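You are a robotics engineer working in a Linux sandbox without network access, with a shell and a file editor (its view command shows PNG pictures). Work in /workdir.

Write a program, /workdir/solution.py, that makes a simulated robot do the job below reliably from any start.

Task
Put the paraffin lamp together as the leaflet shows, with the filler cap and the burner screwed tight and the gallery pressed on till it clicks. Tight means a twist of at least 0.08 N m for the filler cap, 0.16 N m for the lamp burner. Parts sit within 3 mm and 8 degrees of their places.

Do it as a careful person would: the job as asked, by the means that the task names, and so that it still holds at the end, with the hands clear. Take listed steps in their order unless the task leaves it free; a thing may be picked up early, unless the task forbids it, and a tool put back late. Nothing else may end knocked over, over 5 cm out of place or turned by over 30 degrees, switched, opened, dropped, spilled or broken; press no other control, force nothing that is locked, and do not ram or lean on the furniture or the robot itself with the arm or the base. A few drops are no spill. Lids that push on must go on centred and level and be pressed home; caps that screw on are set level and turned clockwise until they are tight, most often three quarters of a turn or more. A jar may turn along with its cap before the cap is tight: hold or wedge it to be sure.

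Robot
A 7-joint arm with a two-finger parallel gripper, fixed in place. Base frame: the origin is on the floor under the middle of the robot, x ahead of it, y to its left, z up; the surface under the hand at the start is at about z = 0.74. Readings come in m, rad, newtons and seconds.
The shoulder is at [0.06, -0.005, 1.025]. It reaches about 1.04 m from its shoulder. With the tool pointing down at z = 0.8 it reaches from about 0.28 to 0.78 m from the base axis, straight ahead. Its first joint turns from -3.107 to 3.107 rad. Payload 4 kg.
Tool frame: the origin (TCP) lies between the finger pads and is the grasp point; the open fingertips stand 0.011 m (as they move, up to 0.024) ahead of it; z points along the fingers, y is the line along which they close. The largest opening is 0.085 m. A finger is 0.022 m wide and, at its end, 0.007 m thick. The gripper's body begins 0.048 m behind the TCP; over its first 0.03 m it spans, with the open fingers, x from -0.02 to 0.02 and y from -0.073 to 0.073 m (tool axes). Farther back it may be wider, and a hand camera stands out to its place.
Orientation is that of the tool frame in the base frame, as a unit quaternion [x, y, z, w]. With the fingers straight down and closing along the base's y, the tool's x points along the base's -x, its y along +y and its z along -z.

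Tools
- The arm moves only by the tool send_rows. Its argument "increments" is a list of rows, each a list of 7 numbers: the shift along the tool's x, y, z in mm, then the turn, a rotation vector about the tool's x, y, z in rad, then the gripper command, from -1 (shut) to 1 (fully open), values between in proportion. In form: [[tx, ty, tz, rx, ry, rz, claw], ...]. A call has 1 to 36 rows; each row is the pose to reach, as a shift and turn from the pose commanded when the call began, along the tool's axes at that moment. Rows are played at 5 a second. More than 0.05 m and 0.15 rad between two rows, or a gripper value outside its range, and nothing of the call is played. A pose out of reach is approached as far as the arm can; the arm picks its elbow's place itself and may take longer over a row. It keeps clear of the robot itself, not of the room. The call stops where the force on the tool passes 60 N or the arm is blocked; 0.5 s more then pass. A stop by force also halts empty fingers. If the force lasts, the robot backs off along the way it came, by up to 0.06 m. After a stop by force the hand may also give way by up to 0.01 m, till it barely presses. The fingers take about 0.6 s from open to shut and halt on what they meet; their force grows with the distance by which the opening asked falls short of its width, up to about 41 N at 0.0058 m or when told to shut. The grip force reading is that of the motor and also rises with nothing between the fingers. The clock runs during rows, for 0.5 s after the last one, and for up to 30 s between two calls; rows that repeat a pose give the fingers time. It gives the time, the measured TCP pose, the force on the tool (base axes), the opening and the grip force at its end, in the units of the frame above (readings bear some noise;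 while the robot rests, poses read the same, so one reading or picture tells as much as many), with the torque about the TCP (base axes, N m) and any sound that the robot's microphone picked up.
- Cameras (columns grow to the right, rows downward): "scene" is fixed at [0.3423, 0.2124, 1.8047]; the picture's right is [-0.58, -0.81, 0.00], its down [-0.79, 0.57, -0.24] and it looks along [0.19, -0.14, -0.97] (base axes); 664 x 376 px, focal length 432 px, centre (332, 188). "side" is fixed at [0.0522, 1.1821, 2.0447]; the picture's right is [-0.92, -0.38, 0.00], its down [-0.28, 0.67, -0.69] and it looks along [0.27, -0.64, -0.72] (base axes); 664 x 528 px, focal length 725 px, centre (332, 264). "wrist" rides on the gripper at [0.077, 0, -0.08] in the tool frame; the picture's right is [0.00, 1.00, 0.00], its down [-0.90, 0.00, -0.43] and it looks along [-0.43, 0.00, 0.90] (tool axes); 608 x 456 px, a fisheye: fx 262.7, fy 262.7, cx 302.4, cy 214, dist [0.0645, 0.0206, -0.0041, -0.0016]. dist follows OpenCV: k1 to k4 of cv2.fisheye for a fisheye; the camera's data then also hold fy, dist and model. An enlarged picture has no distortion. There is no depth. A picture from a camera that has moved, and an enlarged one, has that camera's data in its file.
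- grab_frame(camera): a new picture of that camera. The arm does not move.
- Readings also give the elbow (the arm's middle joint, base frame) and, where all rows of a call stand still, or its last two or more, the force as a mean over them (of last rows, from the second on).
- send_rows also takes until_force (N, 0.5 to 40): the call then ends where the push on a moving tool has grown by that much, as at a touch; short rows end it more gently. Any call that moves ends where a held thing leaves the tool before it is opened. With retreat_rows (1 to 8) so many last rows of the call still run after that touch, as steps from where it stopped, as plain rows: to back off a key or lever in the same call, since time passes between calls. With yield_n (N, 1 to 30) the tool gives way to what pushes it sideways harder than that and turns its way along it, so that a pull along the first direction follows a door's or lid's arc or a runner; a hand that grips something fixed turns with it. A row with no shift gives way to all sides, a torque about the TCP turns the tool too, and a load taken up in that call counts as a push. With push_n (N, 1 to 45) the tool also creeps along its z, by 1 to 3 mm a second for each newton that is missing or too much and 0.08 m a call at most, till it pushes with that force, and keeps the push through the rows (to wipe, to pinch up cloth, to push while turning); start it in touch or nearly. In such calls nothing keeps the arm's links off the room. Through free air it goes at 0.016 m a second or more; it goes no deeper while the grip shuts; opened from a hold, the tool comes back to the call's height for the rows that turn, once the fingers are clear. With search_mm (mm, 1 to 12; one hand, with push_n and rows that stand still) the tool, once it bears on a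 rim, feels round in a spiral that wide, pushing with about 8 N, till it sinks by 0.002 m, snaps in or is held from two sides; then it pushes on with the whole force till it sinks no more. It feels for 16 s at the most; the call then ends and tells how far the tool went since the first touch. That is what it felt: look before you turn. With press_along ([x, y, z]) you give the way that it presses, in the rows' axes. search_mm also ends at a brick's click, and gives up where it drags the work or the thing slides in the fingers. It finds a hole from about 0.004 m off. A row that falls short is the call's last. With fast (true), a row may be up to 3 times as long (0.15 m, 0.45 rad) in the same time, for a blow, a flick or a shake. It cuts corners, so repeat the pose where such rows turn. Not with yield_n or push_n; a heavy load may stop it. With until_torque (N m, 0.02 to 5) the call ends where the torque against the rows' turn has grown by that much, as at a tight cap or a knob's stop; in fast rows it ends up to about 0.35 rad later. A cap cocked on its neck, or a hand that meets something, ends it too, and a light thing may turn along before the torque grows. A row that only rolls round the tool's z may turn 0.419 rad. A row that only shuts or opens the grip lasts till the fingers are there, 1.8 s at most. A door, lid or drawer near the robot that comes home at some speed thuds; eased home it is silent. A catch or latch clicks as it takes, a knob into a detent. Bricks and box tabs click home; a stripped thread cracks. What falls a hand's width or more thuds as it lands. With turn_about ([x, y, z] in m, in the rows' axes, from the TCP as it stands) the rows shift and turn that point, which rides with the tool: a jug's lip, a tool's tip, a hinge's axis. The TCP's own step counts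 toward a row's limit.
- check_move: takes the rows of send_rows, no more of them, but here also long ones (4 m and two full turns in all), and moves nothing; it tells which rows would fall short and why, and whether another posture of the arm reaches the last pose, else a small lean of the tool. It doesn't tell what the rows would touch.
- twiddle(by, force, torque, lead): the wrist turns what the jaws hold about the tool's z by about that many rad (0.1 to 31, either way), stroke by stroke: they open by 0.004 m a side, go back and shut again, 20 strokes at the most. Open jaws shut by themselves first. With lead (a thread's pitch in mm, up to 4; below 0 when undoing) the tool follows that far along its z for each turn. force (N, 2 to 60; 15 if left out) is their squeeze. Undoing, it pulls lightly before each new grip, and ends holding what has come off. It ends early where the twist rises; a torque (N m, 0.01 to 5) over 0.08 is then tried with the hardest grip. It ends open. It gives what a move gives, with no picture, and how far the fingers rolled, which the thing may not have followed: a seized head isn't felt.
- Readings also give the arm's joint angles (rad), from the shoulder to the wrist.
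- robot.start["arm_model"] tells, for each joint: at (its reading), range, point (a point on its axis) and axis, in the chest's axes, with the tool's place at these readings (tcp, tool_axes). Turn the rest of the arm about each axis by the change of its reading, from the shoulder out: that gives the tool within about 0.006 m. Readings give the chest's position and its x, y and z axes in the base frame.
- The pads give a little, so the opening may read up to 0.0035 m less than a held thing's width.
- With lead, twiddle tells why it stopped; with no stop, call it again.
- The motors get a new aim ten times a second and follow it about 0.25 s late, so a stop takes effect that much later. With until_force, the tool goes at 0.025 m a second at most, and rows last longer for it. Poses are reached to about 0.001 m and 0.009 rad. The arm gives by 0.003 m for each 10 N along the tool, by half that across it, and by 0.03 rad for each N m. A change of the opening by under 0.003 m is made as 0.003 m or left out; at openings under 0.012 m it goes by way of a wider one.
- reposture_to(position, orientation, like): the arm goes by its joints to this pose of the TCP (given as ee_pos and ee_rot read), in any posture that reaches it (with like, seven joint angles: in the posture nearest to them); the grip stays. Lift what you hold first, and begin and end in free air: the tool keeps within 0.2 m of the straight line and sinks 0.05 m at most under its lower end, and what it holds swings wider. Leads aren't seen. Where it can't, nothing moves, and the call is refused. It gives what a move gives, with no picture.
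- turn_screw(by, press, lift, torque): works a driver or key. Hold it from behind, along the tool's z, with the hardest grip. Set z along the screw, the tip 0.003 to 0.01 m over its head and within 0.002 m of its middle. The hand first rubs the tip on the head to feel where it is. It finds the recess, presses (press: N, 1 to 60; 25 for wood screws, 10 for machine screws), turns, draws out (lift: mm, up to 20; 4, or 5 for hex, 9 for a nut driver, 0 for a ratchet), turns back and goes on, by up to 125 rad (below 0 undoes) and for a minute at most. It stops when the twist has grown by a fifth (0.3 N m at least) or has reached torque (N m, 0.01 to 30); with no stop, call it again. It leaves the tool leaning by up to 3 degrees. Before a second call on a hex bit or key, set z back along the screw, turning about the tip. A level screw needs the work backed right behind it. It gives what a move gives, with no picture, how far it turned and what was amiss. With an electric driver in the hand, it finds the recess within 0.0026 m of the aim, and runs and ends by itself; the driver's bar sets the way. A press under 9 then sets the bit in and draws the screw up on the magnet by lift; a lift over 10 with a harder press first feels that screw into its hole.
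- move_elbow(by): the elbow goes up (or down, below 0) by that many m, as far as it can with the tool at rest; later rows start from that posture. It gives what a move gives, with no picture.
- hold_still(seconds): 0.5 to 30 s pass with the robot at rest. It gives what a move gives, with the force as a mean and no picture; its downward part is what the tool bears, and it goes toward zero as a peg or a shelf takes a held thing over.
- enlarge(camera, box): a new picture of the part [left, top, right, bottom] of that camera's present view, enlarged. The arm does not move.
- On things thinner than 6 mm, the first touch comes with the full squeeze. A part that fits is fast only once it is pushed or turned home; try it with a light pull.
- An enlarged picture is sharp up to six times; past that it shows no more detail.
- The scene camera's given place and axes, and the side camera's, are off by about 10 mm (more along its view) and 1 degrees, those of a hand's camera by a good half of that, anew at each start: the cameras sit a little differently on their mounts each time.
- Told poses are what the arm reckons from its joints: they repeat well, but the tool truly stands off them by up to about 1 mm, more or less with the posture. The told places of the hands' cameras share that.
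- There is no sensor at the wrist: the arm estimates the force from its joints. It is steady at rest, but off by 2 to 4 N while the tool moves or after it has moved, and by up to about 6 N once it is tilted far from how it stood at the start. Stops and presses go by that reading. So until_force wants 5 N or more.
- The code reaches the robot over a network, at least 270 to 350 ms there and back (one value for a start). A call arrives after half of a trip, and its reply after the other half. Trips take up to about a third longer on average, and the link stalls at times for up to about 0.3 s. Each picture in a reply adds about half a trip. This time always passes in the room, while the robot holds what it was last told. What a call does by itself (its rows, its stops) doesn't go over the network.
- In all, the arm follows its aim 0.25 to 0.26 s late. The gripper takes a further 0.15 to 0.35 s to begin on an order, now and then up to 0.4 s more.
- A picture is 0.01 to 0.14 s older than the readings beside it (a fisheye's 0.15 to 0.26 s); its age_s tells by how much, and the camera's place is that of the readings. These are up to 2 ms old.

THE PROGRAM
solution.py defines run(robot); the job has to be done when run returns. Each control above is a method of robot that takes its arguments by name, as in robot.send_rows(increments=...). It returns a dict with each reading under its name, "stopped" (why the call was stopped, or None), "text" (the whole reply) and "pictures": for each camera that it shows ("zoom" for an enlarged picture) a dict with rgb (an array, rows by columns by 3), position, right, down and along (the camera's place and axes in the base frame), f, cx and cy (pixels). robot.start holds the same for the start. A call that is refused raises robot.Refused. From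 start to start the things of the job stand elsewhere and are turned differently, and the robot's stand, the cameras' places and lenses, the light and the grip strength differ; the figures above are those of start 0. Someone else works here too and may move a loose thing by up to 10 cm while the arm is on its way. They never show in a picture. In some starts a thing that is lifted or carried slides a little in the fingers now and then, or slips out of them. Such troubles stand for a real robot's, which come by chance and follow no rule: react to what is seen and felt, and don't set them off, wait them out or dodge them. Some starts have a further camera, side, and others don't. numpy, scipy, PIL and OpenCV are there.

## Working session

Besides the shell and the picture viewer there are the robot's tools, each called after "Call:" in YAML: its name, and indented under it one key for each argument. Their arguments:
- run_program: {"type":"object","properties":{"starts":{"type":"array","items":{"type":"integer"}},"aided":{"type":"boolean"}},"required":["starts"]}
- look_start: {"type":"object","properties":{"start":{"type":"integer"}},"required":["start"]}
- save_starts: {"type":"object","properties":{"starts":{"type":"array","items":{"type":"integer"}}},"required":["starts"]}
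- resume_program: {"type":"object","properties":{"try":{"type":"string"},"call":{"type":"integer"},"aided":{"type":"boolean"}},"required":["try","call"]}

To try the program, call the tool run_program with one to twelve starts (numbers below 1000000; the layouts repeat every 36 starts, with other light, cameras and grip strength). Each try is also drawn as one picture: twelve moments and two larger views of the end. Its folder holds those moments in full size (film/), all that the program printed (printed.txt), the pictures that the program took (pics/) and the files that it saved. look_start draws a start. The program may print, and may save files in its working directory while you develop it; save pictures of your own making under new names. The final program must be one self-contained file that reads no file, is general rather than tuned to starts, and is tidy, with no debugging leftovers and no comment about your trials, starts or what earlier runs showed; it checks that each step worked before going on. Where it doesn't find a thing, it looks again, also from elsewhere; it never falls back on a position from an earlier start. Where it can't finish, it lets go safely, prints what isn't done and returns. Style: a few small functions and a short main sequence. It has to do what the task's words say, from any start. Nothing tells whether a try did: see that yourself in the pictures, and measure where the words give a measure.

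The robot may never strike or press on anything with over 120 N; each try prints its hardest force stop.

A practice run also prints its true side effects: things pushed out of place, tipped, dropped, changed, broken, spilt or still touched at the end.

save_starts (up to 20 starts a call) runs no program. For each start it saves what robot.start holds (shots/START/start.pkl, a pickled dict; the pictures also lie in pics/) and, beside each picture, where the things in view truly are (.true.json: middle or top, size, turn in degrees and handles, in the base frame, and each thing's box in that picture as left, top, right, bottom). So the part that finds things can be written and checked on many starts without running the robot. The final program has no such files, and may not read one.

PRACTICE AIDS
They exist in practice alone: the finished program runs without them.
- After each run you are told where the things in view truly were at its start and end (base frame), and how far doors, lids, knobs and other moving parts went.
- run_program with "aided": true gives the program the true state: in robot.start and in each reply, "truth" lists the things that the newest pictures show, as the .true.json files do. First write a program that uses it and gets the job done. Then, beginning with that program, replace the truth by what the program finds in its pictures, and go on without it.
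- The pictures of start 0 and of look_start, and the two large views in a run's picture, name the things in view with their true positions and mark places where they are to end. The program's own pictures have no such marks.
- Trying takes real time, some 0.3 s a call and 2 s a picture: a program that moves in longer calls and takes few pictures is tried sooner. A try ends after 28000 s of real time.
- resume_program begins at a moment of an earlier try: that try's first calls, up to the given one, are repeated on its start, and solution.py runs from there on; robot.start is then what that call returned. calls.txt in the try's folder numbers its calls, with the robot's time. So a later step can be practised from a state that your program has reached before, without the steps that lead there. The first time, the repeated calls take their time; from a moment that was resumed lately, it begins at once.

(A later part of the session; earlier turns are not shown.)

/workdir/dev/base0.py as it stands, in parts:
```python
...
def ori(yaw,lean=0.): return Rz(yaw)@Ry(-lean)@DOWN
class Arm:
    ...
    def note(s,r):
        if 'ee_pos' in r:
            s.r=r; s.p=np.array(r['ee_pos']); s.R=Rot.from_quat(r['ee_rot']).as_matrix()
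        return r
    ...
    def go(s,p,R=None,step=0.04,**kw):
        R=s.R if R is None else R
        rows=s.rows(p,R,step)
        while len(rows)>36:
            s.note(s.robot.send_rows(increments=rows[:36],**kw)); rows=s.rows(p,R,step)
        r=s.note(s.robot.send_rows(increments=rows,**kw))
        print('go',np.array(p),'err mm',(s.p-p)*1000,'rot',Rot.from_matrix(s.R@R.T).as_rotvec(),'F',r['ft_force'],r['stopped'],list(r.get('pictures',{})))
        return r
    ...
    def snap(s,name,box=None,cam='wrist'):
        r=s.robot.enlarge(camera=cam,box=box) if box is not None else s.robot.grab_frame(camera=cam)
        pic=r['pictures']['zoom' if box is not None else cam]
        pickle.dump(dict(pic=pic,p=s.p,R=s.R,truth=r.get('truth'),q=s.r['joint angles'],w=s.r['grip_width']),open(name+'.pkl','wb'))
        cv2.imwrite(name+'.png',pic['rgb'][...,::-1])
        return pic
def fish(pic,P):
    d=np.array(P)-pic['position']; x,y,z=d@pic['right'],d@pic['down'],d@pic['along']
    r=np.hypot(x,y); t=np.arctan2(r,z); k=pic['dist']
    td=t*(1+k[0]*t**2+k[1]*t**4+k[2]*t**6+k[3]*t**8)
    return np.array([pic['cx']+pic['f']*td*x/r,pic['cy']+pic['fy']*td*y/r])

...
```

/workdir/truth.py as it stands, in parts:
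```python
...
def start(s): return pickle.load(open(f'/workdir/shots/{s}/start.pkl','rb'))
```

```bash
cd /workdir && cat > dev/e4.py <<'E'
def things(r):
    tr=r['truth']; return {t['name']:t for t in (tr['things'] if isinstance(tr,dict) else tr)}
def rep(A,p,yaw,lean=0):
    R=ori(yaw,lean); w=np.array(p)-.31*R[:,2]; az=np.arctan2(w[1],w[0]-.06)
    r=A.note(A.robot.reposture_to(position=list(map(float,p)),orientation=Rot.from_matrix(R).as_quat().tolist(),like=[az,.7,0,1.3,0,1.1-lean,yaw-az]))
    print('rep',(A.p-p)*1000,r['joint angles'],r['clock'])
def zz(A,name,c,size,mount):
    pic=dict(mount[2],position=A.p+A.R@mount[0],**dict(zip(['right','down','along'],(A.R@mount[1]).T)))
    u=fish(pic,c); h=size/2/np.linalg.norm(c-pic['position'])*262+12
    return A.snap(name,[float(max(0,u[0]-h)),float(max(0,u[1]-h)),float(min(608,u[0]+h)),float(min(456,u[1]+h))])
def run(robot):
    A=Arm(robot); T=things(robot.start); w=robot.start['pictures']['wrist']
    mount=(A.R.T@(w['position']-A.p),A.R.T@np.array([w['right'],w['down'],w['along']]).T,w)
    A.go([*A.p[:2],1.14])
    for k,az in enumerate([-.68,-.34,0,.34,.68]):
        p=[.06+.54*np.cos(az),.54*np.sin(az),1.08]
        if k==0: rep(A,[.06+.45*np.cos(az),.45*np.sin(az),1.14],az,.17)
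        A.go(p,ori(az,.17)); print(A.r['joint angles'])
        A.snap(f's{k}'); A.snap(f'sz{k}',[160,15,440,295])
    c=np.array(T['green lamp fount']['centre']); c[2]=.83; yaw=np.arctan2(c[1],c[0]-.06); e=np.array([np.cos(yaw),np.sin(yaw),0]); t=np.cross([0,0,1],e)
    A.go([*c[:2],1.0],ori(yaw)); print(A.r['joint angles']); zz(A,'c0',c,.15,mount)
    top=np.array([*c[:2],.93])
    A.go(top); zz(A,'c1',c,.15,mount); print(A.r['joint angles'])
    rep(A,top,yaw+2.1); zz(A,'c2',c,.15,mount)
    rep(A,top,yaw-2.1); zz(A,'c3',c,.15,mount)
    rep(A,top,yaw); zz(A,'c4',c,.15,mount)
    A.go(top-.077*e+.05*t); zz(A,'c5',c,.15,mount)
    A.go(top-.077*e-.05*t); zz(A,'c6',c,.15,mount)
    A.go(top-.05*e,ori(yaw,.7)); zz(A,'c7',c,.15,mount); print(A.r['joint angles'])
E
cat dev/base0.py dev/e4.py > solution.py
```

```text
(no output)
```

Call:
run_program:
  starts: [0,3,6,11,15,17,19,22,27,31,33,35]
  aided: true

```text
start 0: the program ran to its end; ended at 65 s after 33 calls; force stops 0; side effects: none; picture: runs/008_start0/film.png
truly, at the start (base frame, m): green lamp fount middle [0.634, 0.116, 0.804], turned 79.0 degrees; wick sleeve middle [0.528, 0.292, 0.771], turned -92.0 degrees; flame spreader middle [0.608, 0.284, 0.765], turned -92.0 degrees; shade ring middle [0.542, -0.107, 0.749], turned -90.0 degrees; glass chimney middle [0.534, -0.318, 0.805], turned 160.0 degrees; white lamp shade middle [0.658, -0.201, 0.787], turned -90.0 degrees; smoke cap middle [0.688, 0.286, 0.759], turned -92.0 degrees; filler cap middle [0.407, 0.448, 0.747], turned -57.0 degrees; lamp burner middle [0.613, 0.404, 0.769], turned -92.0 degrees; chimney gallery middle [0.693, 0.401, 0.754], turned -2.0 degrees; red lamp tray middle [0.6, -0.155, 0.745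], turned -90.0 degrees
truly, at the end (base frame, m): green lamp fount middle [0.634, 0.116, 0.804], turned 79.0 degrees; wick sleeve middle [0.528, 0.292, 0.771], turned -92.0 degrees; flame spreader middle [0.608, 0.284, 0.765], turned -92.0 degrees; shade ring middle [0.542, -0.107, 0.749], turned -90.0 degrees; glass chimney middle [0.534, -0.318, 0.805], turned 160.0 degrees; white lamp shade middle [0.658, -0.201, 0.787], turned -90.0 degrees; smoke cap middle [0.688, 0.286, 0.759], turned -92.0 degrees; filler cap middle [0.407, 0.448, 0.747], turned -57.0 degrees; lamp burner middle [0.613, 0.404, 0.769], turned -92.0 degrees; chimney gallery middle [0.693, 0.401, 0.754], turned -2.0 degrees; lamp leaflet middle [0.865, 0.128, 0.873], turned -93.0 degrees; blue lamp tray middle [0.611, 0.344, 0.752], turned -92.0 degrees; red lamp tray middle [0.6, -0.155, 0.745], turned -90.0 degrees
go [ 0.4534 -0.2282  1.14  ] err mm [-0.3  0.1  0.1] rot [-0.    -0.002  0.   ] F [-0.8, 0.7, -1.5] None []
rep [0.3923 0.1569 0.    ] [-0.749, 0.204, -0.091, 1.342, 0.026, 1.429, -0.017] 9.0
go [ 0.4799 -0.3395  1.08  ] err mm [ 0.5107 -0.7518  0.4   ] rot [ 0.0043 -0.0015  0.0007] F [0.4, -0.1, -1.0] None []
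[-0.73, 0.433, -0.073, 1.208, 0.03, 1.333, -0.017]
go [ 0.5691 -0.1801  1.08  ] err mm [-0.5875  0.683  -0.7   ] rot [-0.0067  0.0003 -0.0077] F [0.8, -0.4, -0.7] None []
[-0.442, 0.433, -0.175, 1.218, 0.093, 1.326, -0.073]
go [0.6  0.   1.08] err mm [-0.4 -0.5  1.2] rot [-0.0005 -0.0023  0.006 ] F [-1.2, -0.3, -0.2] None []
[-0.192, 0.447, -0.316, 1.208, 0.154, 1.337, -0.101]
go [0.5691 0.1801 1.08  ] err mm [0.2125 1.017  0.5   ] rot [-0.0003 -0.0027  0.0008] F [0.6, -0.3, 0.8] None []
[0.099, 0.459, -0.41, 1.206, 0.204, 1.34, -0.147]
go [0.4799 0.3395 1.08  ] err mm [ 0.7107 -0.6482  0.2   ] rot [-0.0013 -0.0024 -0.0069] F [-0.5, 0.0, -1.1] None []
[0.368, 0.48, -0.536, 1.203, 0.272, 1.353, -0.197]
go [0.634 0.116 1.   ] err mm [ 0.8  1.  -1.5] rot [0.0078 0.0028 0.0089] F [-0.1, -1.3, -0.3] None []
[0.047, 0.738, -0.34, 0.962, 0.218, 1.475, -0.119]
go [0.634 0.116 0.93 ] err mm [-0.2 -0.2  0.6] rot [-0.002  -0.0002  0.    ] F [0.2, -0.4, 0.3] None []
[0.028, 0.778, -0.353, 1.117, 0.248, 1.288, -0.147]
rep [-0.4  0.1 -0.1] [0.182, 0.747, -0.035, 1.129, 0.026, 1.267, 2.082] 35.7
rep [ 0.  -0.1  0.1] [0.22, 0.744, 0.049, 1.134, -0.035, 1.262, -2.07] 49.3
rep [0.1 0.  0.1] [0.232, 0.745, 0.068, 1.131, -0.045, 1.267, 0.031] 57.0
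go [0.5486 0.1498 0.93  ] err mm [-0.4215 -0.2566  0.3   ] rot [ 0.0002 -0.002   0.    ] F [-0.6, -0.8, 0.0] None []
go [0.5684 0.0517 0.93  ] err mm [ 0.4699  0.5619 -0.6   ] rot [0.0038 0.0024 0.002 ] F [-0.8, 0.7, -1.1] None []
go [0.585  0.1061 0.93  ] err mm [-0.0908 -0.8957  0.4   ] rot [-0.0011  0.0005 -0.0036] F [0.8, 0.9, 0.0] None []
[0.187, 0.36, -0.012, 2.14, -0.098, -0.058, 0.101]

start 3: the program ran to its end; ended at 63 s after 33 calls; force stops 0; side effects: none; picture: runs/008_start3/film.png
truly, at the start (base frame, m): green lamp fount middle [0.63, 0.129, 0.804], turned -89.0 degrees; wick sleeve middle [0.73, -0.08, 0.771], turned 90.0 degrees; flame spreader middle [0.65, -0.075, 0.765], turned 90.0 degrees; shade ring middle [0.708, 0.307, 0.749], turned 90.0 degrees; glass chimney middle [0.704, 0.437, 0.809], turned -45.0 degrees; white lamp shade middle [0.592, 0.401, 0.787], turned 90.0 degrees; smoke cap middle [0.57, -0.08, 0.759], turned 90.0 degrees; filler cap middle [0.767, -0.297, 0.747], turned -20.0 degrees; lamp burner middle [0.65, -0.196, 0.769], turned 90.0 degrees; chimney gallery middle [0.57, -0.195, 0.754], turned 180.0 degrees; lamp leaflet middle [0.392, 0.099, 0.873], turned 95.0 degrees
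truly, at the end (base frame, m): green lamp fount middle [0.63, 0.129, 0.804], turned -89.0 degrees; wick sleeve middle [0.73, -0.08, 0.771], turned 90.0 degrees; flame spreader middle [0.65, -0.075, 0.765], turned 90.0 degrees; shade ring middle [0.708, 0.307, 0.749], turned 90.0 degrees; glass chimney middle [0.704, 0.437, 0.809], turned -45.0 degrees; white lamp shade middle [0.592, 0.401, 0.787], turned 90.0 degrees; smoke cap middle [0.57, -0.08, 0.759], turned 90.0 degrees; filler cap middle [0.767, -0.297, 0.747], turned -20.0 degrees; lamp burner middle [0.65, -0.196, 0.769], turned 90.0 degrees; chimney gallery middle [0.57, -0.195, 0.754], turned 180.0 degrees; lamp leaflet middle [0.392, 0.099, 0.873], turned 95.0 degrees; red lamp tray middle [0.65, 0.355, 0.745], turned 90.0 degrees; blue lamp tray middle [0.65, -0.135, 0.752], turned 90.0 degrees
go [0.3409 0.3024 1.14  ] err mm [-0.2  0.4  0.4] rot [ 0.002 -0.002  0.   ] F [-0.8, 1.0, -0.8] None []
rep [ 0.1923 -0.2431 -0.1   ] [-0.717, 0.204, -0.045, 1.342, 0.01, 1.429, -0.002] 8.7
go [ 0.4799 -0.3395  1.08  ] err mm [ 0.2107 -0.5518 -0.2   ] rot [ 0.0029  0.0053 -0.0036] F [0.1, -0.2, -0.8] None []
[-0.728, 0.435, -0.079, 1.206, 0.04, 1.337, -0.03]
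go [ 0.5691 -0.1801  1.08  ] err mm [0.2125 1.083  0.6   ] rot [-0.0066 -0.0056  0.0027] F [-0.8, 0.0, -0.7] None []
[-0.45, 0.429, -0.185, 1.222, 0.093, 1.319, -0.063]
go [0.6  0.   1.08] err mm [-0.2 -0.3  0.4] rot [-0.0036 -0.0003 -0.0043] F [0.4, 2.0, -0.6] None []
[-0.169, 0.443, -0.284, 1.21, 0.143, 1.333, -0.103]
go [0.5691 0.1801 1.08  ] err mm [ 0.2125 -0.483   0.9   ] rot [-0.0007 -0.0008  0.0008] F [-0.7, -0.8, 1.1] None []
[0.093, 0.461, -0.415, 1.204, 0.206, 1.344, -0.143]
go [0.4799 0.3395 1.08  ] err mm [0.3107 0.0518 0.9   ] rot [-0.0007 -0.0002  0.0015] F [1.4, -0.7, 1.2] None []
[0.384, 0.476, -0.508, 1.199, 0.255, 1.354, -0.178]
go [0.63  0.129 1.   ] err mm [-0.2 -0.1 -0.8] rot [ 0.0121 -0.0007 -0.0001] F [-0.7, 0.1, 0.6] None []
[0.059, 0.728, -0.351, 0.983, 0.22, 1.459, -0.129]
go [0.63  0.129 0.93 ] err mm [-0.1 -0.1 -0.5] rot [-0.0018 -0.0022  0.002 ] F [0.3, 1.3, 1.3] None []
[0.056, 0.768, -0.335, 1.134, 0.234, 1.271, -0.147]
rep [-0.1 -0.4  0.3] [0.208, 0.744, -0.028, 1.133, 0.023, 1.265, 2.086] 34.4
rep [-0.4  0.2  0.1] [0.241, 0.74, 0.044, 1.14, -0.031, 1.26, -2.073] 47.9
rep [0.  0.1 0. ] [0.23, 0.742, 0.024, 1.136, -0.019, 1.262, 0.01] 55.5
go [0.5439 0.1608 0.93  ] err mm [-0.6626 -1.5702 -0.1   ] rot [-0.0018 -0.0022  0.0079] F [-0.9, 0.5, -0.4] None []
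go [0.5659 0.0632 0.93  ] err mm [0.4641 0.7632 0.7   ] rot [0.0057 0.0027 0.002 ] F [-2.0, 1.6, -0.5] None []
go [0.5812 0.118  0.93  ] err mm [ 0.4667 -0.3633 -0.7   ] rot [-0.0039  0.0032 -0.0083] F [0.3, -1.7, 0.4] None []
[0.236, 0.36, 0.014, 2.142, -0.065, -0.056, 0.059]

start 6: the program ran to its end; ended at 67 s after 33 calls; force stops 0; side effects: none; picture: runs/008_start6/film.png
truly, at the start (base frame, m): green lamp fount middle [0.69, 0.11, 0.804], turned 90.0 degrees; wick sleeve middle [0.725, -0.109, 0.771], turned 89.0 degrees; flame spreader middle [0.645, -0.103, 0.765], turned 89.0 degrees; shade ring middle [0.708, 0.3, 0.749], turned 99.0 degrees; glass chimney middle [0.804, 0.455, 0.805], turned 77.0 degrees; white lamp shade middle [0.579, 0.375, 0.787], turned 99.0 degrees; smoke cap middle [0.565, -0.107, 0.759], turned 89.0 degrees; filler cap middle [0.851, -0.264, 0.747], turned -160.0 degrees; lamp burner middle [0.643, -0.223, 0.769], turned 89.0 degrees; chimney gallery middle [0.563, -0.222, 0.754], turned 179.0 degrees; blue lamp tray middle [0.644, -0.163, 0.752], turned 89.0 degrees
truly, at the end (base frame, m): green lamp fount middle [0.69, 0.11, 0.804], turned 90.0 degrees; wick sleeve middle [0.725, -0.109, 0.771], turned 89.0 degrees; flame spreader middle [0.645, -0.103, 0.765], turned 89.0 degrees; shade ring middle [0.708, 0.3, 0.749], turned 99.0 degrees; glass chimney middle [0.804, 0.455, 0.805], turned 77.0 degrees; white lamp shade middle [0.579, 0.375, 0.787], turned 99.0 degrees; smoke cap middle [0.565, -0.107, 0.759], turned 89.0 degrees; filler cap middle [0.851, -0.264, 0.747], turned -160.0 degrees; lamp burner middle [0.643, -0.223, 0.769], turned 89.0 degrees; chimney gallery middle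 [0.563, -0.222, 0.754], turned 179.0 degrees; lamp leaflet middle [0.376, 0.1, 0.873], turned 93.0 degrees; red lamp tray middle [0.643, 0.339, 0.745], turned 99.0 degrees; blue lamp tray middle [0.644, -0.163, 0.752], turned 89.0 degrees
go [ 0.414  -0.3375  1.14  ] err mm [0.2 0.5 0.1] rot [-0.002 -0.002  0.   ] F [-2.4, 1.2, -0.2] None []
rep [ 0.0923  0.2569 -0.1   ] [-0.754, 0.206, -0.093, 1.34, 0.021, 1.431, -0.019] 8.6
go [ 0.4799 -0.3395  1.08  ] err mm [-0.0893 -0.4518  0.8   ] rot [ 0.0033  0.001  -0.0014] F [-1.3, 0.3, 0.1] None []
[-0.73, 0.431, -0.075, 1.208, 0.033, 1.333, -0.024]
go [ 0.5691 -0.1801  1.08  ] err mm [-0.6875 -0.517  -0.9   ] rot [-0.0085 -0.0053  0.0026] F [0.1, 0.3, -0.2] None []
[-0.449, 0.429, -0.18, 1.227, 0.093, 1.316, -0.061]
go [0.6  0.   1.08] err mm [0.5 0.6 0.4] rot [ 0.     -0.0003  0.    ] F [-1.0, 1.1, 1.6] None []
[-0.19, 0.45, -0.321, 1.203, 0.157, 1.342, -0.112]
go [0.5691 0.1801 1.08  ] err mm [-0.5875 -0.183  -0.2   ] rot [-0.0053  0.0025  0.0005] F [-0.5, 1.0, -0.4] None []
[0.098, 0.463, -0.414, 1.203, 0.208, 1.347, -0.147]
go [0.4799 0.3395 1.08  ] err mm [ 1.4107 -0.3482  1.6   ] rot [ 0.0032  0.0012 -0.    ] F [-2.5, -0.6, -0.7] None []
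[0.38, 0.476, -0.508, 1.196, 0.251, 1.354, -0.175]
go [0.69 0.11 1.  ] err mm [-0.3  1.6  0.3] rot [ 0.0025 -0.0058 -0.0026] F [-1.4, 1.8, 0.7] None []
[0.082, 0.899, -0.318, 0.634, 0.246, 1.627, -0.099]
go [0.69 0.11 0.93] err mm [-1.3  0.3 -1. ] rot [-0.0002  0.002   0.    ] F [-0.6, 1.8, 1.7] None []
[0.059, 0.913, -0.311, 0.836, 0.246, 1.417, -0.12]
rep [0.1 0.7 0.3] [0.298, 0.909, 0.358, 0.826, -0.284, 1.447, 2.232] 38.2
rep [-0.1 -0.7  0.4] [0.34, 0.911, 0.469, 0.846, -0.368, 1.445, -1.913] 52.5
rep [0.  0.4 0.1] [0.276, 0.899, 0.284, 0.838, -0.223, 1.428, 0.106] 60.0
go [0.6055 0.146  0.93  ] err mm [-0.7475 -0.5108 -0.3   ] rot [-0.0018 -0.0022 -0.    ] F [-1.1, 0.3, 0.5] None []
go [0.6227 0.0475 0.93  ] err mm [0.7524 0.6989 0.4   ] rot [0.0058 0.0025 0.002 ] F [-0.3, 1.5, -0.9] None []
go [0.6407 0.1014 0.93  ] err mm [-0.0452 -0.5999  0.2   ] rot [-0.0071  0.0025  0.0037] F [-1.8, 0.7, 0.6] None []
[0.19, 0.45, 0.028, 1.97, -0.389, 0.028, 0.394]

start 11: the program ran to its end; ended at 69 s after 33 calls; force stops 0; side effects: none; picture: runs/008_start11/film.png
truly, at the start (base frame, m): green lamp fount middle [0.56, -0.11, 0.804], turned -90.0 degrees; wick sleeve middle [0.52, 0.08, 0.771], turned -90.0 degrees; flame spreader middle [0.6, 0.075, 0.765], turned -90.0 degrees; shade ring middle [0.542, -0.307, 0.749], turned -90.0 degrees; glass chimney middle [0.417, -0.514, 0.805], turned 21.0 degrees; white lamp shade middle [0.658, -0.401, 0.787], turned -90.0 degrees; smoke cap middle [0.68, 0.08, 0.759], turned -90.0 degrees; filler cap middle [0.421, 0.276, 0.747], turned 34.0 degrees; lamp burner middle [0.6, 0.195, 0.769], turned -90.0 degrees; chimney gallery middle [0.68, 0.195, 0.754], turned 0.0 degrees
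truly, at the end (base frame, m): green lamp fount middle [0.56, -0.11, 0.804], turned -90.0 degrees; wick sleeve middle [0.52, 0.08, 0.771], turned -90.0 degrees; flame spreader middle [0.6, 0.075, 0.765], turned -90.0 degrees; shade ring middle [0.542, -0.307, 0.749], turned -90.0 degrees; glass chimney middle [0.417, -0.514, 0.805], turned 21.0 degrees; white lamp shade middle [0.658, -0.401, 0.787], turned -90.0 degrees; smoke cap middle [0.68, 0.08, 0.759], turned -90.0 degrees; filler cap middle [0.421, 0.276, 0.747], turned 34.0 degrees; lamp burner middle [0.6, 0.195, 0.769], turned -90.0 degrees; chimney gallery middle [0.68, 0.195, 0.754], turned 0.0 degrees; blue lamp tray middle [0.6, 0.135, 0.752], turned -90.0 degrees; red lamp tray middle [0.6, -0.355, 0.745], turned -90.0 degrees; lamp leaflet middle [0.878, -0.055, 0.873], turned -88.0 degrees
go [0.3589 0.2576 1.14  ] err mm [0.2 0.1 0.1] rot [ 0.002 -0.002  0.   ] F [-0.3, 0.0, 0.5] None []
rep [ 0.0923 -0.0431  0.3   ] [-0.709, 0.201, -0.033, 1.346, 0.007, 1.426, -0.003] 8.9
go [ 0.4799 -0.3395  1.08  ] err mm [ 0.1107 -0.1518 -0.3   ] rot [0.0011 0.0019 0.0028] F [-1.5, 0.1, 0.9] None []
[-0.726, 0.431, -0.072, 1.211, 0.035, 1.332, -0.019]
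go [ 0.5691 -0.1801  1.08  ] err mm [ 0.3125 -1.017   0.3   ] rot [-0.0011 -0.0005 -0.0029] F [-1.5, 1.5, 0.3] None []
[-0.449, 0.436, -0.176, 1.211, 0.086, 1.33, -0.061]
go [0.6  0.   1.08] err mm [-0.3  0.7  0. ] rot [-0.0042 -0.0003  0.0017] F [-0.9, 0.4, 1.5] None []
[-0.188, 0.449, -0.318, 1.21, 0.159, 1.335, -0.108]
go [0.5691 0.1801 1.08  ] err mm [ 0.3125 -0.283  -0.2   ] rot [ 0.0036 -0.     -0.0028] F [-1.0, 0.4, -1.4] None []
[0.093, 0.461, -0.412, 1.208, 0.201, 1.339, -0.145]
go [0.4799 0.3395 1.08  ] err mm [-0.3893 -0.2482  0.8   ] rot [-0.0046 -0.0016  0.0031] F [-1.1, 0.8, 0.0] None []
[0.372, 0.48, -0.538, 1.199, 0.276, 1.358, -0.192]
go [ 0.56 -0.11  1.  ] err mm [-0.9  1.6 -2.7] rot [ 0.0035 -0.0044  0.0001] F [-1.7, -0.1, -0.4] None []
[-0.346, 0.527, -0.213, 1.321, 0.106, 1.3, -0.082]
go [ 0.56 -0.11  0.93] err mm [ 0.2 -1.   0.4] rot [0.0024 0.0038 0.    ] F [-1.5, 0.8, 0.8] None []
[-0.344, 0.59, -0.199, 1.44, 0.117, 1.124, -0.089]
rep [0.2 0.  0.4] [-0.307, 0.583, -0.143, 1.445, 0.086, 1.117, 2.033] 39.3
rep [-0.1 -0.1  0.2] [-0.26, 0.578, -0.066, 1.449, 0.04, 1.114, -2.126] 53.1
rep [ 0.  -0.1  0.2] [-0.298, 0.585, -0.134, 1.443, 0.087, 1.121, -0.07] 60.8
go [ 0.4955 -0.0446  0.93  ] err mm [-0.6415  0.2234  0.5   ] rot [-0.0022 -0.0018  0.    ] F [-1.0, 0.7, 0.6] None []
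go [ 0.4741 -0.1423  0.93  ] err mm [ 0.8447 -0.3121 -1.2   ] rot [0.0062 0.0013 0.    ] F [-2.9, 1.2, -1.2] None []
go [ 0.5112 -0.0993  0.93  ] err mm [ 0.4322 -0.6431  0.5   ] rot [-0.0019  0.002   0.0003] F [-0.7, -0.1, 0.5] None []
[-0.195, 0.232, 0.03, 2.351, 0.061, -0.14, -0.058]

start 15: the program ran to its end; ended at 70 s after 33 calls; force stops 0; side effects: none; picture: runs/008_start15/film.png
truly, at the start (base frame, m): green lamp fount middle [0.616, -0.037, 0.804], turned -44.0 degrees; wick sleeve middle [0.73, -0.23, 0.771], turned 90.0 degrees; flame spreader middle [0.65, -0.225, 0.765], turned 90.0 degrees; shade ring middle [0.708, 0.157, 0.749], turned 90.0 degrees; glass chimney middle [0.834, 0.351, 0.805], turned 50.0 degrees; white lamp shade middle [0.592, 0.251, 0.787], turned 90.0 degrees; smoke cap middle [0.57, -0.23, 0.759], turned 90.0 degrees; filler cap middle [0.854, -0.381, 0.747], turned -72.0 degrees; lamp burner middle [0.65, -0.346, 0.769], turned 90.0 degrees; chimney gallery middle [0.57, -0.345, 0.754], turned 180.0 degrees; barrel pump handle middle [0.223, 0.678, 1.001], turned to -0.0 degrees (shut 0.0, open 40.0); lamp leaflet middle [0.383, -0.041, 0.873], turned 91.0 degrees; red lamp tray middle [0.65, 0.205, 0.745], turned 90.0 degrees
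truly, at the end (base frame, m): green lamp fount middle [0.616, -0.037, 0.804], turned -44.0 degrees; wick sleeve middle [0.73, -0.23, 0.771], turned 90.0 degrees; flame spreader middle [0.65, -0.225, 0.765], turned 90.0 degrees; shade ring middle [0.708, 0.157, 0.749], turned 90.0 degrees; glass chimney middle [0.834, 0.351, 0.805], turned 50.0 degrees; white lamp shade middle [0.592, 0.251, 0.787], turned 90.0 degrees; smoke cap middle [0.57, -0.23, 0.759], turned 90.0 degrees; filler cap middle [0.854, -0.381, 0.747], turned -72.0 degrees; lamp burner middle [0.65, -0.346, 0.769], turned 90.0 degrees; chimney gallery middle [0.57, -0.345, 0.754], turned 180.0 degrees; lamp leaflet middle [0.383, -0.041, 0.873], turned 91.0 degrees; red lamp tray middle [0.65, 0.205, 0.745], turned 90.0 degrees; blue lamp tray middle [0.65, -0.285, 0.752], turned 90.0 degrees
truly, parts that move: barrel pump handle turns from 0 (shut) to 40 (open) degrees: -0 at the start, -0 to -0 on the way, -0 at the end
go [0.3999 0.2945 1.14  ] err mm [-0.1  0.  -0.1] rot [-0.    -0.002  0.   ] F [0.8, -2.0, -0.4] None []
rep [-0.2077 -0.1431  0.1   ] [-0.756, 0.202, -0.094, 1.342, 0.023, 1.428, -0.012] 9.1
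go [ 0.4799 -0.3395  1.08  ] err mm [-0.3893 -0.2518  1.1   ] rot [-0.0005  0.0023 -0.0017] F [-0.5, -1.2, -0.2] None []
[-0.728, 0.429, -0.077, 1.211, 0.038, 1.333, -0.028]
go [ 0.5691 -0.1801  1.08  ] err mm [ 0.3125 -0.417  -1.    ] rot [ 0.0053  0.0005 -0.0044] F [-0.3, -2.5, 1.4] None []
[-0.456, 0.438, -0.183, 1.211, 0.082, 1.33, -0.061]
go [0.6  0.   1.08] err mm [-0.  -0.3  0.2] rot [-0.006  -0.0023 -0.0005] F [0.1, -2.0, -0.3] None []
[-0.19, 0.447, -0.321, 1.211, 0.161, 1.333, -0.113]
go [0.5691 0.1801 1.08  ] err mm [-0.3875  0.517   0.7   ] rot [-0.0036 -0.0053 -0.0035] F [0.1, -4.0, 2.1] None []
[0.098, 0.459, -0.415, 1.208, 0.209, 1.34, -0.152]
go [0.4799 0.3395 1.08  ] err mm [ 0.0107 -1.6482  1.5   ] rot [0.0106 0.0038 0.0025] F [0.8, -2.0, 0.3] None []
[0.37, 0.471, -0.513, 1.208, 0.244, 1.346, -0.169]
go [ 0.616 -0.037  1.   ] err mm [0.3 1.9 0.6] rot [-0.008   0.0003  0.0044] F [0.5, -1.1, -0.4] None []
[-0.197, 0.649, -0.274, 1.108, 0.175, 1.407, -0.115]
go [ 0.616 -0.037  0.93 ] err mm [-0.2  0.1 -0.2] rot [0. 0. 0.] F [0.5, -1.3, -0.1] None []
[-0.202, 0.696, -0.26, 1.253, 0.185, 1.215, -0.127]
rep [ 0.   0.7 -0.2] [-0.096, 0.681, -0.052, 1.258, 0.033, 1.204, 2.079] 40.1
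rep [-0.2  0.  -0.1] [-0.04, 0.677, 0.051, 1.262, -0.033, 1.203, -2.07] 54.5
rep [0.1 0.2 0.3] [-0.07, 0.679, -0.002, 1.257, 0.002, 1.208, 0.0] 62.2
go [0.5425 0.018  0.93  ] err mm [-0.6899 -0.2024 -0.5   ] rot [-0.0021 -0.0019  0.    ] F [0.7, -1.6, -0.5] None []
go [ 0.5358 -0.0818  0.93  ] err mm [ 0.2501 -0.1231 -0.5   ] rot [ 0.0061  0.0038 -0.    ] F [0.2, -0.5, 0.7] None []
go [ 0.5661 -0.0337  0.93  ] err mm [ 0.2897 -0.12    0.5   ] rot [-0.0057 -0.0003  0.0005] F [-2.0, -4.2, -1.0] None []
[-0.07, 0.311, -0.003, 2.224, -0.047, -0.093, 0.052]

start 17: the program ran to its end; ended at 64 s after 33 calls; force stops 0; side effects: none; picture: runs/008_start17/film.png
truly, at the start (base frame, m): green lamp fount middle [0.61, -0.16, 0.804], turned -90.0 degrees; wick sleeve middle [0.57, 0.03, 0.771], turned -90.0 degrees; flame spreader middle [0.65, 0.025, 0.765], turned -90.0 degrees; shade ring middle [0.592, -0.357, 0.749], turned -90.0 degrees; glass chimney middle [0.457, -0.537, 0.805], turned 94.0 degrees; white lamp shade middle [0.708, -0.451, 0.787], turned -90.0 degrees; smoke cap middle [0.73, 0.03, 0.759], turned -90.0 degrees; filler cap middle [0.534, 0.24, 0.747], turned 49.0 degrees; lamp burner middle [0.65, 0.145, 0.769], turned -90.0 degrees; chimney gallery middle [0.73, 0.145, 0.754], turned 0.0 degrees; red lamp tray middle [0.65, -0.405, 0.745], turned -90.0 degrees
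truly, at the end (base frame, m): green lamp fount middle [0.61, -0.16, 0.804], turned -90.0 degrees; wick sleeve middle [0.57, 0.03, 0.771], turned -90.0 degrees; flame spreader middle [0.65, 0.025, 0.765], turned -90.0 degrees; shade ring middle [0.592, -0.357, 0.749], turned -90.0 degrees; glass chimney middle [0.457, -0.537, 0.805], turned 94.0 degrees; white lamp shade middle [0.708, -0.451, 0.787], turned -90.0 degrees; smoke cap middle [0.73, 0.03, 0.759], turned -90.0 degrees; filler cap middle [0.534, 0.24, 0.747], turned 49.0 degrees; lamp burner middle [0.65, 0.145, 0.769], turned -90.0 degrees; chimney gallery middle [0.73, 0.145, 0.754], turned 0.0 degrees; blue lamp tray middle [0.65, 0.085, 0.752], turned -90.0 degrees; red lamp tray middle [0.65, -0.405, 0.745], turned -90.0 degrees; lamp leaflet middle [0.91, -0.163, 0.873], turned -85.0 degrees
go [ 0.4539 -0.2999  1.14  ] err mm [0.  0.  0.2] rot [-0.004 -0.002 -0.   ] F [1.6, -1.3, 1.0] None []
rep [ 0.0923 -0.1431  0.    ] [-0.716, 0.197, -0.04, 1.351, 0.007, 1.419, -0.003] 9.0
go [ 0.4799 -0.3395  1.08  ] err mm [-0.0893 -0.3518 -0.1   ] rot [0.0007 0.0063 0.0007] F [0.1, 0.0, 0.1] None []
[-0.726, 0.435, -0.073, 1.206, 0.038, 1.339, -0.024]
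go [ 0.5691 -0.1801  1.08  ] err mm [0.1125 1.083  0.6   ] rot [ 0.0002 -0.0027  0.0012] F [0.2, -0.3, 0.9] None []
[-0.449, 0.433, -0.18, 1.215, 0.086, 1.326, -0.061]
go [0.6  0.   1.08] err mm [-0.2 -0.2 -1.3] rot [-0.0035  0.0017 -0.0063] F [-1.3, -1.0, 1.4] None []
[-0.188, 0.45, -0.316, 1.21, 0.159, 1.337, -0.117]
go [0.5691 0.1801 1.08  ] err mm [-0.4875 -0.483   1.4   ] rot [-0.0044 -0.0034  0.0024] F [1.2, -2.1, 1.4] None []
[0.096, 0.456, -0.414, 1.208, 0.208, 1.34, -0.143]
go [0.4799 0.3395 1.08  ] err mm [-0.8893  0.3518  0.8   ] rot [ 0.0032  0.0012 -0.    ] F [1.1, -1.4, 0.8] None []
[0.382, 0.473, -0.506, 1.204, 0.25, 1.349, -0.178]
go [ 0.61 -0.16  1.  ] err mm [ 1.8 -1.1 -2.2] rot [0.0085 0.0028 0.0002] F [-0.6, -0.6, 1.6] None []
[-0.379, 0.691, -0.188, 1.026, 0.113, 1.436, -0.066]
go [ 0.61 -0.16  0.93] err mm [-0.2  0.5  0.7] rot [-0.0062 -0.0011  0.    ] F [-0.2, -1.0, 0.0] None []
[-0.375, 0.726, -0.178, 1.183, 0.122, 1.246, -0.08]
rep [-0.3  0.3 -0.4] [-0.3, 0.714, -0.033, 1.192, 0.024, 1.234, 2.086] 36.1
rep [-0.2 -0.2  0. ] [-0.253, 0.712, 0.063, 1.194, -0.044, 1.236, -2.065] 49.6
rep [0.  0.1 0. ] [-0.283, 0.716, 0.002, 1.187, 0.002, 1.241, 0.0] 57.2
go [ 0.55   -0.0905  0.93  ] err mm [-0.4314 -0.0181 -0.4   ] rot [-0.0023 -0.0017 -0.002 ] F [0.3, -0.2, 0.4] None []
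go [ 0.5221 -0.1865  0.93  ] err mm [ 0.1015 -0.5986 -0.2   ] rot [0.0062 0.0011 0.002 ] F [0.6, -0.4, -1.3] None []
go [ 0.562 -0.146  0.93 ] err mm [0.5098 0.2335 0.2   ] rot [ 0.0018  0.0006 -0.0025] F [-1.1, -1.7, 2.9] None []
[-0.295, 0.339, -0.012, 2.176, -0.04, -0.072, 0.04]

start 19: the program ran to its end; ended at 68 s after 33 calls; force stops 0; side effects: none; picture: runs/008_start19/film.png
truly, at the start (base frame, m): green lamp fount middle [0.63, -0.119, 0.804], turned 164.0 degrees; wick sleeve middle [0.524, 0.088, 0.771], turned -90.0 degrees; flame spreader middle [0.604, 0.082, 0.765], turned -90.0 degrees; shade ring middle [0.555, -0.325, 0.749], turned -86.0 degrees; glass chimney middle [0.425, -0.499, 0.805], turned -142.0 degrees; white lamp shade middle [0.677, -0.411, 0.787], turned -86.0 degrees; smoke cap middle [0.684, 0.087, 0.759], turned -90.0 degrees; filler cap middle [0.529, 0.157, 0.751], turned 94.0 degrees; lamp burner middle [0.605, 0.202, 0.769], turned -90.0 degrees; chimney gallery middle [0.685, 0.201, 0.754], turned 0.0 degrees; red lamp tray middle [0.616, -0.369, 0.745], turned -86.0 degrees
truly, at the end (base frame, m): green lamp fount middle [0.63, -0.119, 0.804], turned 164.0 degrees; wick sleeve middle [0.524, 0.088, 0.771], turned -90.0 degrees; flame spreader middle [0.604, 0.082, 0.765], turned -90.0 degrees; shade ring middle [0.555, -0.325, 0.749], turned -86.0 degrees; glass chimney middle [0.425, -0.499, 0.805], turned -142.0 degrees; white lamp shade middle [0.677, -0.411, 0.787], turned -86.0 degrees; smoke cap middle [0.684, 0.087, 0.759], turned -90.0 degrees; filler cap middle [0.529, 0.157, 0.751], turned 94.0 degrees; lamp burner middle [0.605, 0.202, 0.769], turned -90.0 degrees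; chimney gallery middle [0.685, 0.201, 0.754], turned 0.0 degrees; blue lamp tray middle [0.605, 0.142, 0.752], turned -90.0 degrees; lamp leaflet middle [0.878, -0.05, 0.873], turned -89.0 degrees; red lamp tray middle [0.616, -0.369, 0.745], turned -86.0 degrees
go [ 0.35   -0.2984  1.14  ] err mm [-0.2  0.1  0.1] rot [-0.002 -0.002  0.   ] F [-0.7, 0.3, 0.1] None []
rep [0.3923 0.0569 0.    ] [-0.791, 0.206, -0.14, 1.34, 0.03, 1.428, -0.028] 9.1
go [ 0.4799 -0.3395  1.08  ] err mm [0.4107 0.2482 0.2   ] rot [ 0.0017 -0.0025  0.0031] F [-0.8, -1.0, -0.3] None []
[-0.731, 0.429, -0.08, 1.215, 0.035, 1.328, -0.019]
go [ 0.5691 -0.1801  1.08  ] err mm [-0.4875 -1.217  -1.    ] rot [-0.0056  0.0003  0.0026] F [-1.0, -2.3, 0.3] None []
[-0.452, 0.436, -0.183, 1.216, 0.093, 1.326, -0.059]
go [0.6  0.   1.08] err mm [0.2 0.5 0.7] rot [-0.0058  0.0059 -0.0025] F [-0.7, -1.3, 1.1] None []
[-0.164, 0.45, -0.281, 1.199, 0.143, 1.347, -0.105]
go [0.5691 0.1801 1.08  ] err mm [0.1125 0.217  0.8   ] rot [ 0.0079 -0.0013 -0.0025] F [-0.5, -1.4, -0.3] None []
[0.087, 0.459, -0.417, 1.208, 0.197, 1.337, -0.143]
go [0.4799 0.3395 1.08  ] err mm [-0.7893  0.2518 -0.6   ] rot [-0.0038 -0.0034  0.0012] F [-0.6, -1.4, -0.4] None []
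[0.387, 0.473, -0.506, 1.21, 0.258, 1.346, -0.182]
go [ 0.63  -0.119  1.   ] err mm [ 0.7 -0.2 -1.8] rot [ 0.0042  0.0016 -0.0025] F [-0.7, -0.5, -0.1] None []
[-0.309, 0.716, -0.223, 0.984, 0.143, 1.457, -0.086]
go [ 0.63  -0.119  0.93 ] err mm [-0.6  0.   0.1] rot [-0.0018  0.0022  0.002 ] F [-0.9, -1.7, -0.7] None []
[-0.312, 0.754, -0.213, 1.134, 0.15, 1.272, -0.096]
rep [0.  0.  0.4] [-0.229, 0.738, -0.044, 1.143, 0.031, 1.258, 2.079] 38.8
rep [ 0.1 -0.2  0. ] [-0.183, 0.735, 0.052, 1.152, -0.037, 1.253, -2.073] 52.4
rep [-0.3 -0.3  0.3] [-0.22, 0.737, -0.023, 1.147, 0.016, 1.257, -0.009] 60.1
go [ 0.5648 -0.0543  0.93  ] err mm [-0.0434 -0.2809  0.3   ] rot [-0.0024 -0.0038 -0.002 ] F [0.0, -1.0, 0.7] None []
go [ 0.5444 -0.1522  0.93  ] err mm [ 0.6932  0.1086 -0.1   ] rot [0.0044 0.0036 0.002 ] F [0.9, -0.9, 0.5] None []
go [ 0.5811 -0.1088  0.93  ] err mm [-0.6553 -0.3183 -0.2   ] rot [-0.0039 -0.0016 -0.0003] F [-1.6, -2.0, -2.2] None []
[-0.216, 0.354, -0.009, 2.154, -0.044, -0.066, 0.047]

start 22: the program ran to its end; ended at 66 s after 33 calls; force stops 0; side effects: none; picture: runs/008_start22/film.png
truly, at the start (base frame, m): green lamp fount middle [0.626, -0.002, 0.804], turned 109.0 degrees; wick sleeve middle [0.712, -0.197, 0.771], turned 92.0 degrees; flame spreader middle [0.632, -0.196, 0.765], turned 92.0 degrees; shade ring middle [0.702, 0.205, 0.749], turned 86.0 degrees; glass chimney middle [0.722, 0.32, 0.809], turned 86.0 degrees; white lamp shade middle [0.593, 0.307, 0.787], turned 86.0 degrees; smoke cap middle [0.552, -0.204, 0.759], turned 92.0 degrees; filler cap middle [0.858, -0.241, 0.747], turned 2.0 degrees; lamp burner middle [0.636, -0.316, 0.769], turned 92.0 degrees; chimney gallery middle [0.556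, -0.318, 0.754], turned -178.0 degrees; lamp leaflet middle [0.384, -0.052, 0.873], turned 93.0 degrees; red lamp tray middle [0.648, 0.257, 0.745], turned 86.0 degrees
truly, at the end (base frame, m): green lamp fount middle [0.626, -0.002, 0.804], turned 109.0 degrees; wick sleeve middle [0.712, -0.197, 0.771], turned 92.0 degrees; flame spreader middle [0.632, -0.196, 0.765], turned 92.0 degrees; shade ring middle [0.702, 0.205, 0.749], turned 86.0 degrees; glass chimney middle [0.722, 0.32, 0.809], turned 86.0 degrees; white lamp shade middle [0.593, 0.307, 0.787], turned 86.0 degrees; smoke cap middle [0.552, -0.204, 0.759], turned 92.0 degrees; filler cap middle [0.858, -0.241, 0.747], turned 2.0 degrees; lamp burner middle [0.636, -0.316, 0.769], turned 92.0 degrees; chimney gallery middle [0.556, -0.318, 0.754], turned -178.0 degrees; lamp leaflet middle [0.384, -0.052, 0.873], turned 93.0 degrees; blue lamp tray middle [0.634, -0.255, 0.752], turned 92.0 degrees; red lamp tray middle [0.648, 0.257, 0.745], turned 86.0 degrees
go [0.4236 0.1789 1.14  ] err mm [-0.2  0.6  0.2] rot [-0.    -0.002 -0.   ] F [-0.5, 0.7, -1.5] None []
rep [-0.3077 -0.0431 -0.4   ] [-0.716, 0.199, -0.037, 1.349, 0.003, 1.421, -0.003] 9.5
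go [ 0.4799 -0.3395  1.08  ] err mm [ 0.5107 -0.1518  0.3   ] rot [-0.0035  0.0079  0.0067] F [-0.1, 1.1, -0.4] None []
[-0.721, 0.435, -0.073, 1.206, 0.044, 1.337, -0.023]
go [ 0.5691 -0.1801  1.08  ] err mm [ 0.2125 -1.517   0.    ] rot [-0.0022 -0.0065 -0.0032] F [0.1, 0.2, 0.2] None []
[-0.452, 0.433, -0.176, 1.218, 0.086, 1.321, -0.059]
go [0.6  0.   1.08] err mm [0.1 0.7 1.4] rot [-0.0036 -0.0003 -0.0043] F [-1.6, 0.0, 0.4] None []
[-0.185, 0.449, -0.316, 1.204, 0.157, 1.342, -0.115]
go [0.5691 0.1801 1.08  ] err mm [-1.0875 -0.083   1.    ] rot [0.001  0.0015 0.001 ] F [0.0, -0.5, 0.8] None []
[0.096, 0.459, -0.412, 1.204, 0.202, 1.346, -0.143]
go [0.4799 0.3395 1.08  ] err mm [-0.6893  0.0518  0.3   ] rot [0.0022 0.0029 0.0038] F [0.1, 0.3, -0.5] None []
[0.368, 0.48, -0.536, 1.203, 0.267, 1.354, -0.187]
go [ 0.626 -0.002  1.   ] err mm [ 0.4  0.4 -0.9] rot [ 0.002   0.002  -0.0005] F [-0.8, 0.8, 0.0] None []
[-0.15, 0.679, -0.302, 1.065, 0.187, 1.426, -0.119]
go [ 0.626 -0.002  0.93 ] err mm [ 0.2  0.1 -0.5] rot [0.    0.002 0.   ] F [0.5, 0.3, 1.2] None []
[-0.152, 0.724, -0.286, 1.208, 0.197, 1.239, -0.134]
rep [-0.3  0.  -0.3] [-0.023, 0.7, -0.038, 1.222, 0.028, 1.222, 2.08] 37.6
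rep [ 0.2  0.3 -0.1] [0.01, 0.696, 0.03, 1.225, -0.019, 1.216, -2.08] 51.2
rep [ 0.3 -0.3  0.3] [-0.012, 0.7, -0.009, 1.218, 0.005, 1.225, 0.0] 58.7
go [0.5492 0.0483 0.93  ] err mm [-0.8772  0.2282 -0.3   ] rot [-0.002 -0.002 -0.002] F [0.4, 1.2, 0.6] None []
go [ 0.5488 -0.0517  0.93  ] err mm [ 0.7762  0.2276 -0.1   ] rot [0.006 0.002 0.002] F [0.8, 0.3, -0.8] None []
go [ 0.576  -0.0018  0.93  ] err mm [-0.3003 -0.1767  0.    ] rot [-0.0082 -0.0023  0.0027] F [-0.5, 0.3, 1.3] None []
[0.007, 0.326, 0.012, 2.201, -0.016, -0.086, 0.021]

start 27: the program ran to its end; ended at 71 s after 33 calls; force stops 0; side effects: none; picture: runs/008_start27/film.png
truly, at the start (base frame, m): green lamp fount middle [0.693, -0.034, 0.804], turned -83.0 degrees; wick sleeve middle [0.57, 0.13, 0.771], turned -90.0 degrees; flame spreader middle [0.65, 0.125, 0.765], turned -90.0 degrees; shade ring middle [0.582, -0.264, 0.749], turned -87.0 degrees; glass chimney middle [0.596, -0.388, 0.809], turned -72.0 degrees; white lamp shade middle [0.703, -0.352, 0.787], turned -87.0 degrees; smoke cap middle [0.73, 0.13, 0.759], turned -90.0 degrees; filler cap middle [0.444, 0.327, 0.747], turned 90.0 degrees; lamp burner middle [0.65, 0.245, 0.769], turned -90.0 degrees; chimney gallery middle [0.73, 0.245, 0.754], turned 0.0 degrees; blue lamp tray middle [0.65, 0.185, 0.752], turned -90.0 degrees
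truly, at the end (base frame, m): green lamp fount middle [0.693, -0.034, 0.804], turned -83.0 degrees; wick sleeve middle [0.57, 0.13, 0.771], turned -90.0 degrees; flame spreader middle [0.65, 0.125, 0.765], turned -90.0 degrees; shade ring middle [0.582, -0.264, 0.749], turned -87.0 degrees; glass chimney middle [0.596, -0.388, 0.809], turned -72.0 degrees; white lamp shade middle [0.703, -0.352, 0.787], turned -87.0 degrees; smoke cap middle [0.73, 0.13, 0.759], turned -90.0 degrees; filler cap middle [0.444, 0.327, 0.747], turned 90.0 degrees; lamp burner middle [0.65, 0.245, 0.769], turned -90.0 degrees; chimney gallery middle [0.73, 0.245, 0.754], turned 0.0 degrees; blue lamp tray middle [0.65, 0.185, 0.752], turned -90.0 degrees; lamp leaflet middle [0.924, 0.034, 0.873], turned -91.0 degrees; red lamp tray middle [0.643, -0.309, 0.745], turned -87.0 degrees
go [ 0.4596 -0.0085  1.14  ] err mm [0.  0.3 0.3] rot [ 0.002 -0.002 -0.002] F [0.7, 0.0, -0.2] None []
rep [-0.7077 -0.1431 -0.2   ] [-0.731, 0.201, -0.056, 1.346, 0.007, 1.426, -0.003] 9.8
go [ 0.4799 -0.3395  1.08  ] err mm [ 0.4107 -0.2518  0.7   ] rot [-0.0018  0.0051  0.0006] F [1.2, 0.1, 0.4] None []
[-0.728, 0.433, -0.08, 1.204, 0.044, 1.337, -0.028]
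go [ 0.5691 -0.1801  1.08  ] err mm [-0.3875 -0.817  -0.9   ] rot [-0.0047  0.0022 -0.0033] F [0.4, 0.0, -0.7] None []
[-0.45, 0.436, -0.183, 1.213, 0.093, 1.328, -0.066]
go [0.6  0.   1.08] err mm [-0.  -0.   1.1] rot [-0.0002 -0.0003  0.002 ] F [-0.4, 1.0, -1.4] None []
[-0.194, 0.449, -0.323, 1.206, 0.155, 1.337, -0.108]
go [0.5691 0.1801 1.08  ] err mm [-0.0875  0.217   0.3   ] rot [-0.0038 -0.0054 -0.0016] F [0.5, -0.2, -1.5] None []
[0.096, 0.459, -0.415, 1.208, 0.209, 1.34, -0.147]
go [0.4799 0.3395 1.08  ] err mm [-0.1893  0.7518  1.2   ] rot [0.0031 0.0011 0.0019] F [0.3, 0.0, -1.2] None []
[0.382, 0.476, -0.51, 1.199, 0.251, 1.353, -0.176]
go [ 0.693 -0.034  1.   ] err mm [ 0.2  0.9 -1.1] rot [0.006  0.0018 0.0057] F [0.2, 0.5, 0.4] None []
[-0.131, 0.88, -0.248, 0.665, 0.183, 1.613, -0.068]
go [ 0.693 -0.034  0.93 ] err mm [-0.4 -1.4 -1.4] rot [0. 0. 0.] F [-0.7, 0.2, 0.4] None []
[-0.162, 0.899, -0.274, 0.857, 0.209, 1.408, -0.094]
rep [ 0.3 -0.2 -0.6] [-0.023, 0.881, 0.089, 0.859, -0.07, 1.407, 2.138] 42.0
rep [0.  0.  0.4] [0.089, 0.888, 0.387, 0.878, -0.304, 1.419, -1.943] 55.5
rep [-0.2  0.3  0.2] [0.063, 0.883, 0.312, 0.873, -0.241, 1.414, 0.122] 63.2
go [0.6188 0.0201 0.93  ] err mm [ 0.2074 -0.4579  0.3   ] rot [-0.0021 -0.0039 -0.002 ] F [0.2, -0.1, -1.1] None []
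go [ 0.6134 -0.0798  0.93  ] err mm [ 0.4709  0.2981 -1.    ] rot [0.0061 0.0038 0.002 ] F [1.4, 1.1, -1.4] None []
go [ 0.6431 -0.0313  0.93  ] err mm [-0.272  -0.7818 -0.3   ] rot [-0.006   0.0016  0.0003] F [-0.9, 1.6, -1.2] None []
[-0.042, 0.442, 0.017, 1.991, -0.433, 0.012, 0.435]

start 31: the program ran to its end; ended at 67 s after 33 calls; force stops 0; side effects: none; picture: runs/008_start31/film.png
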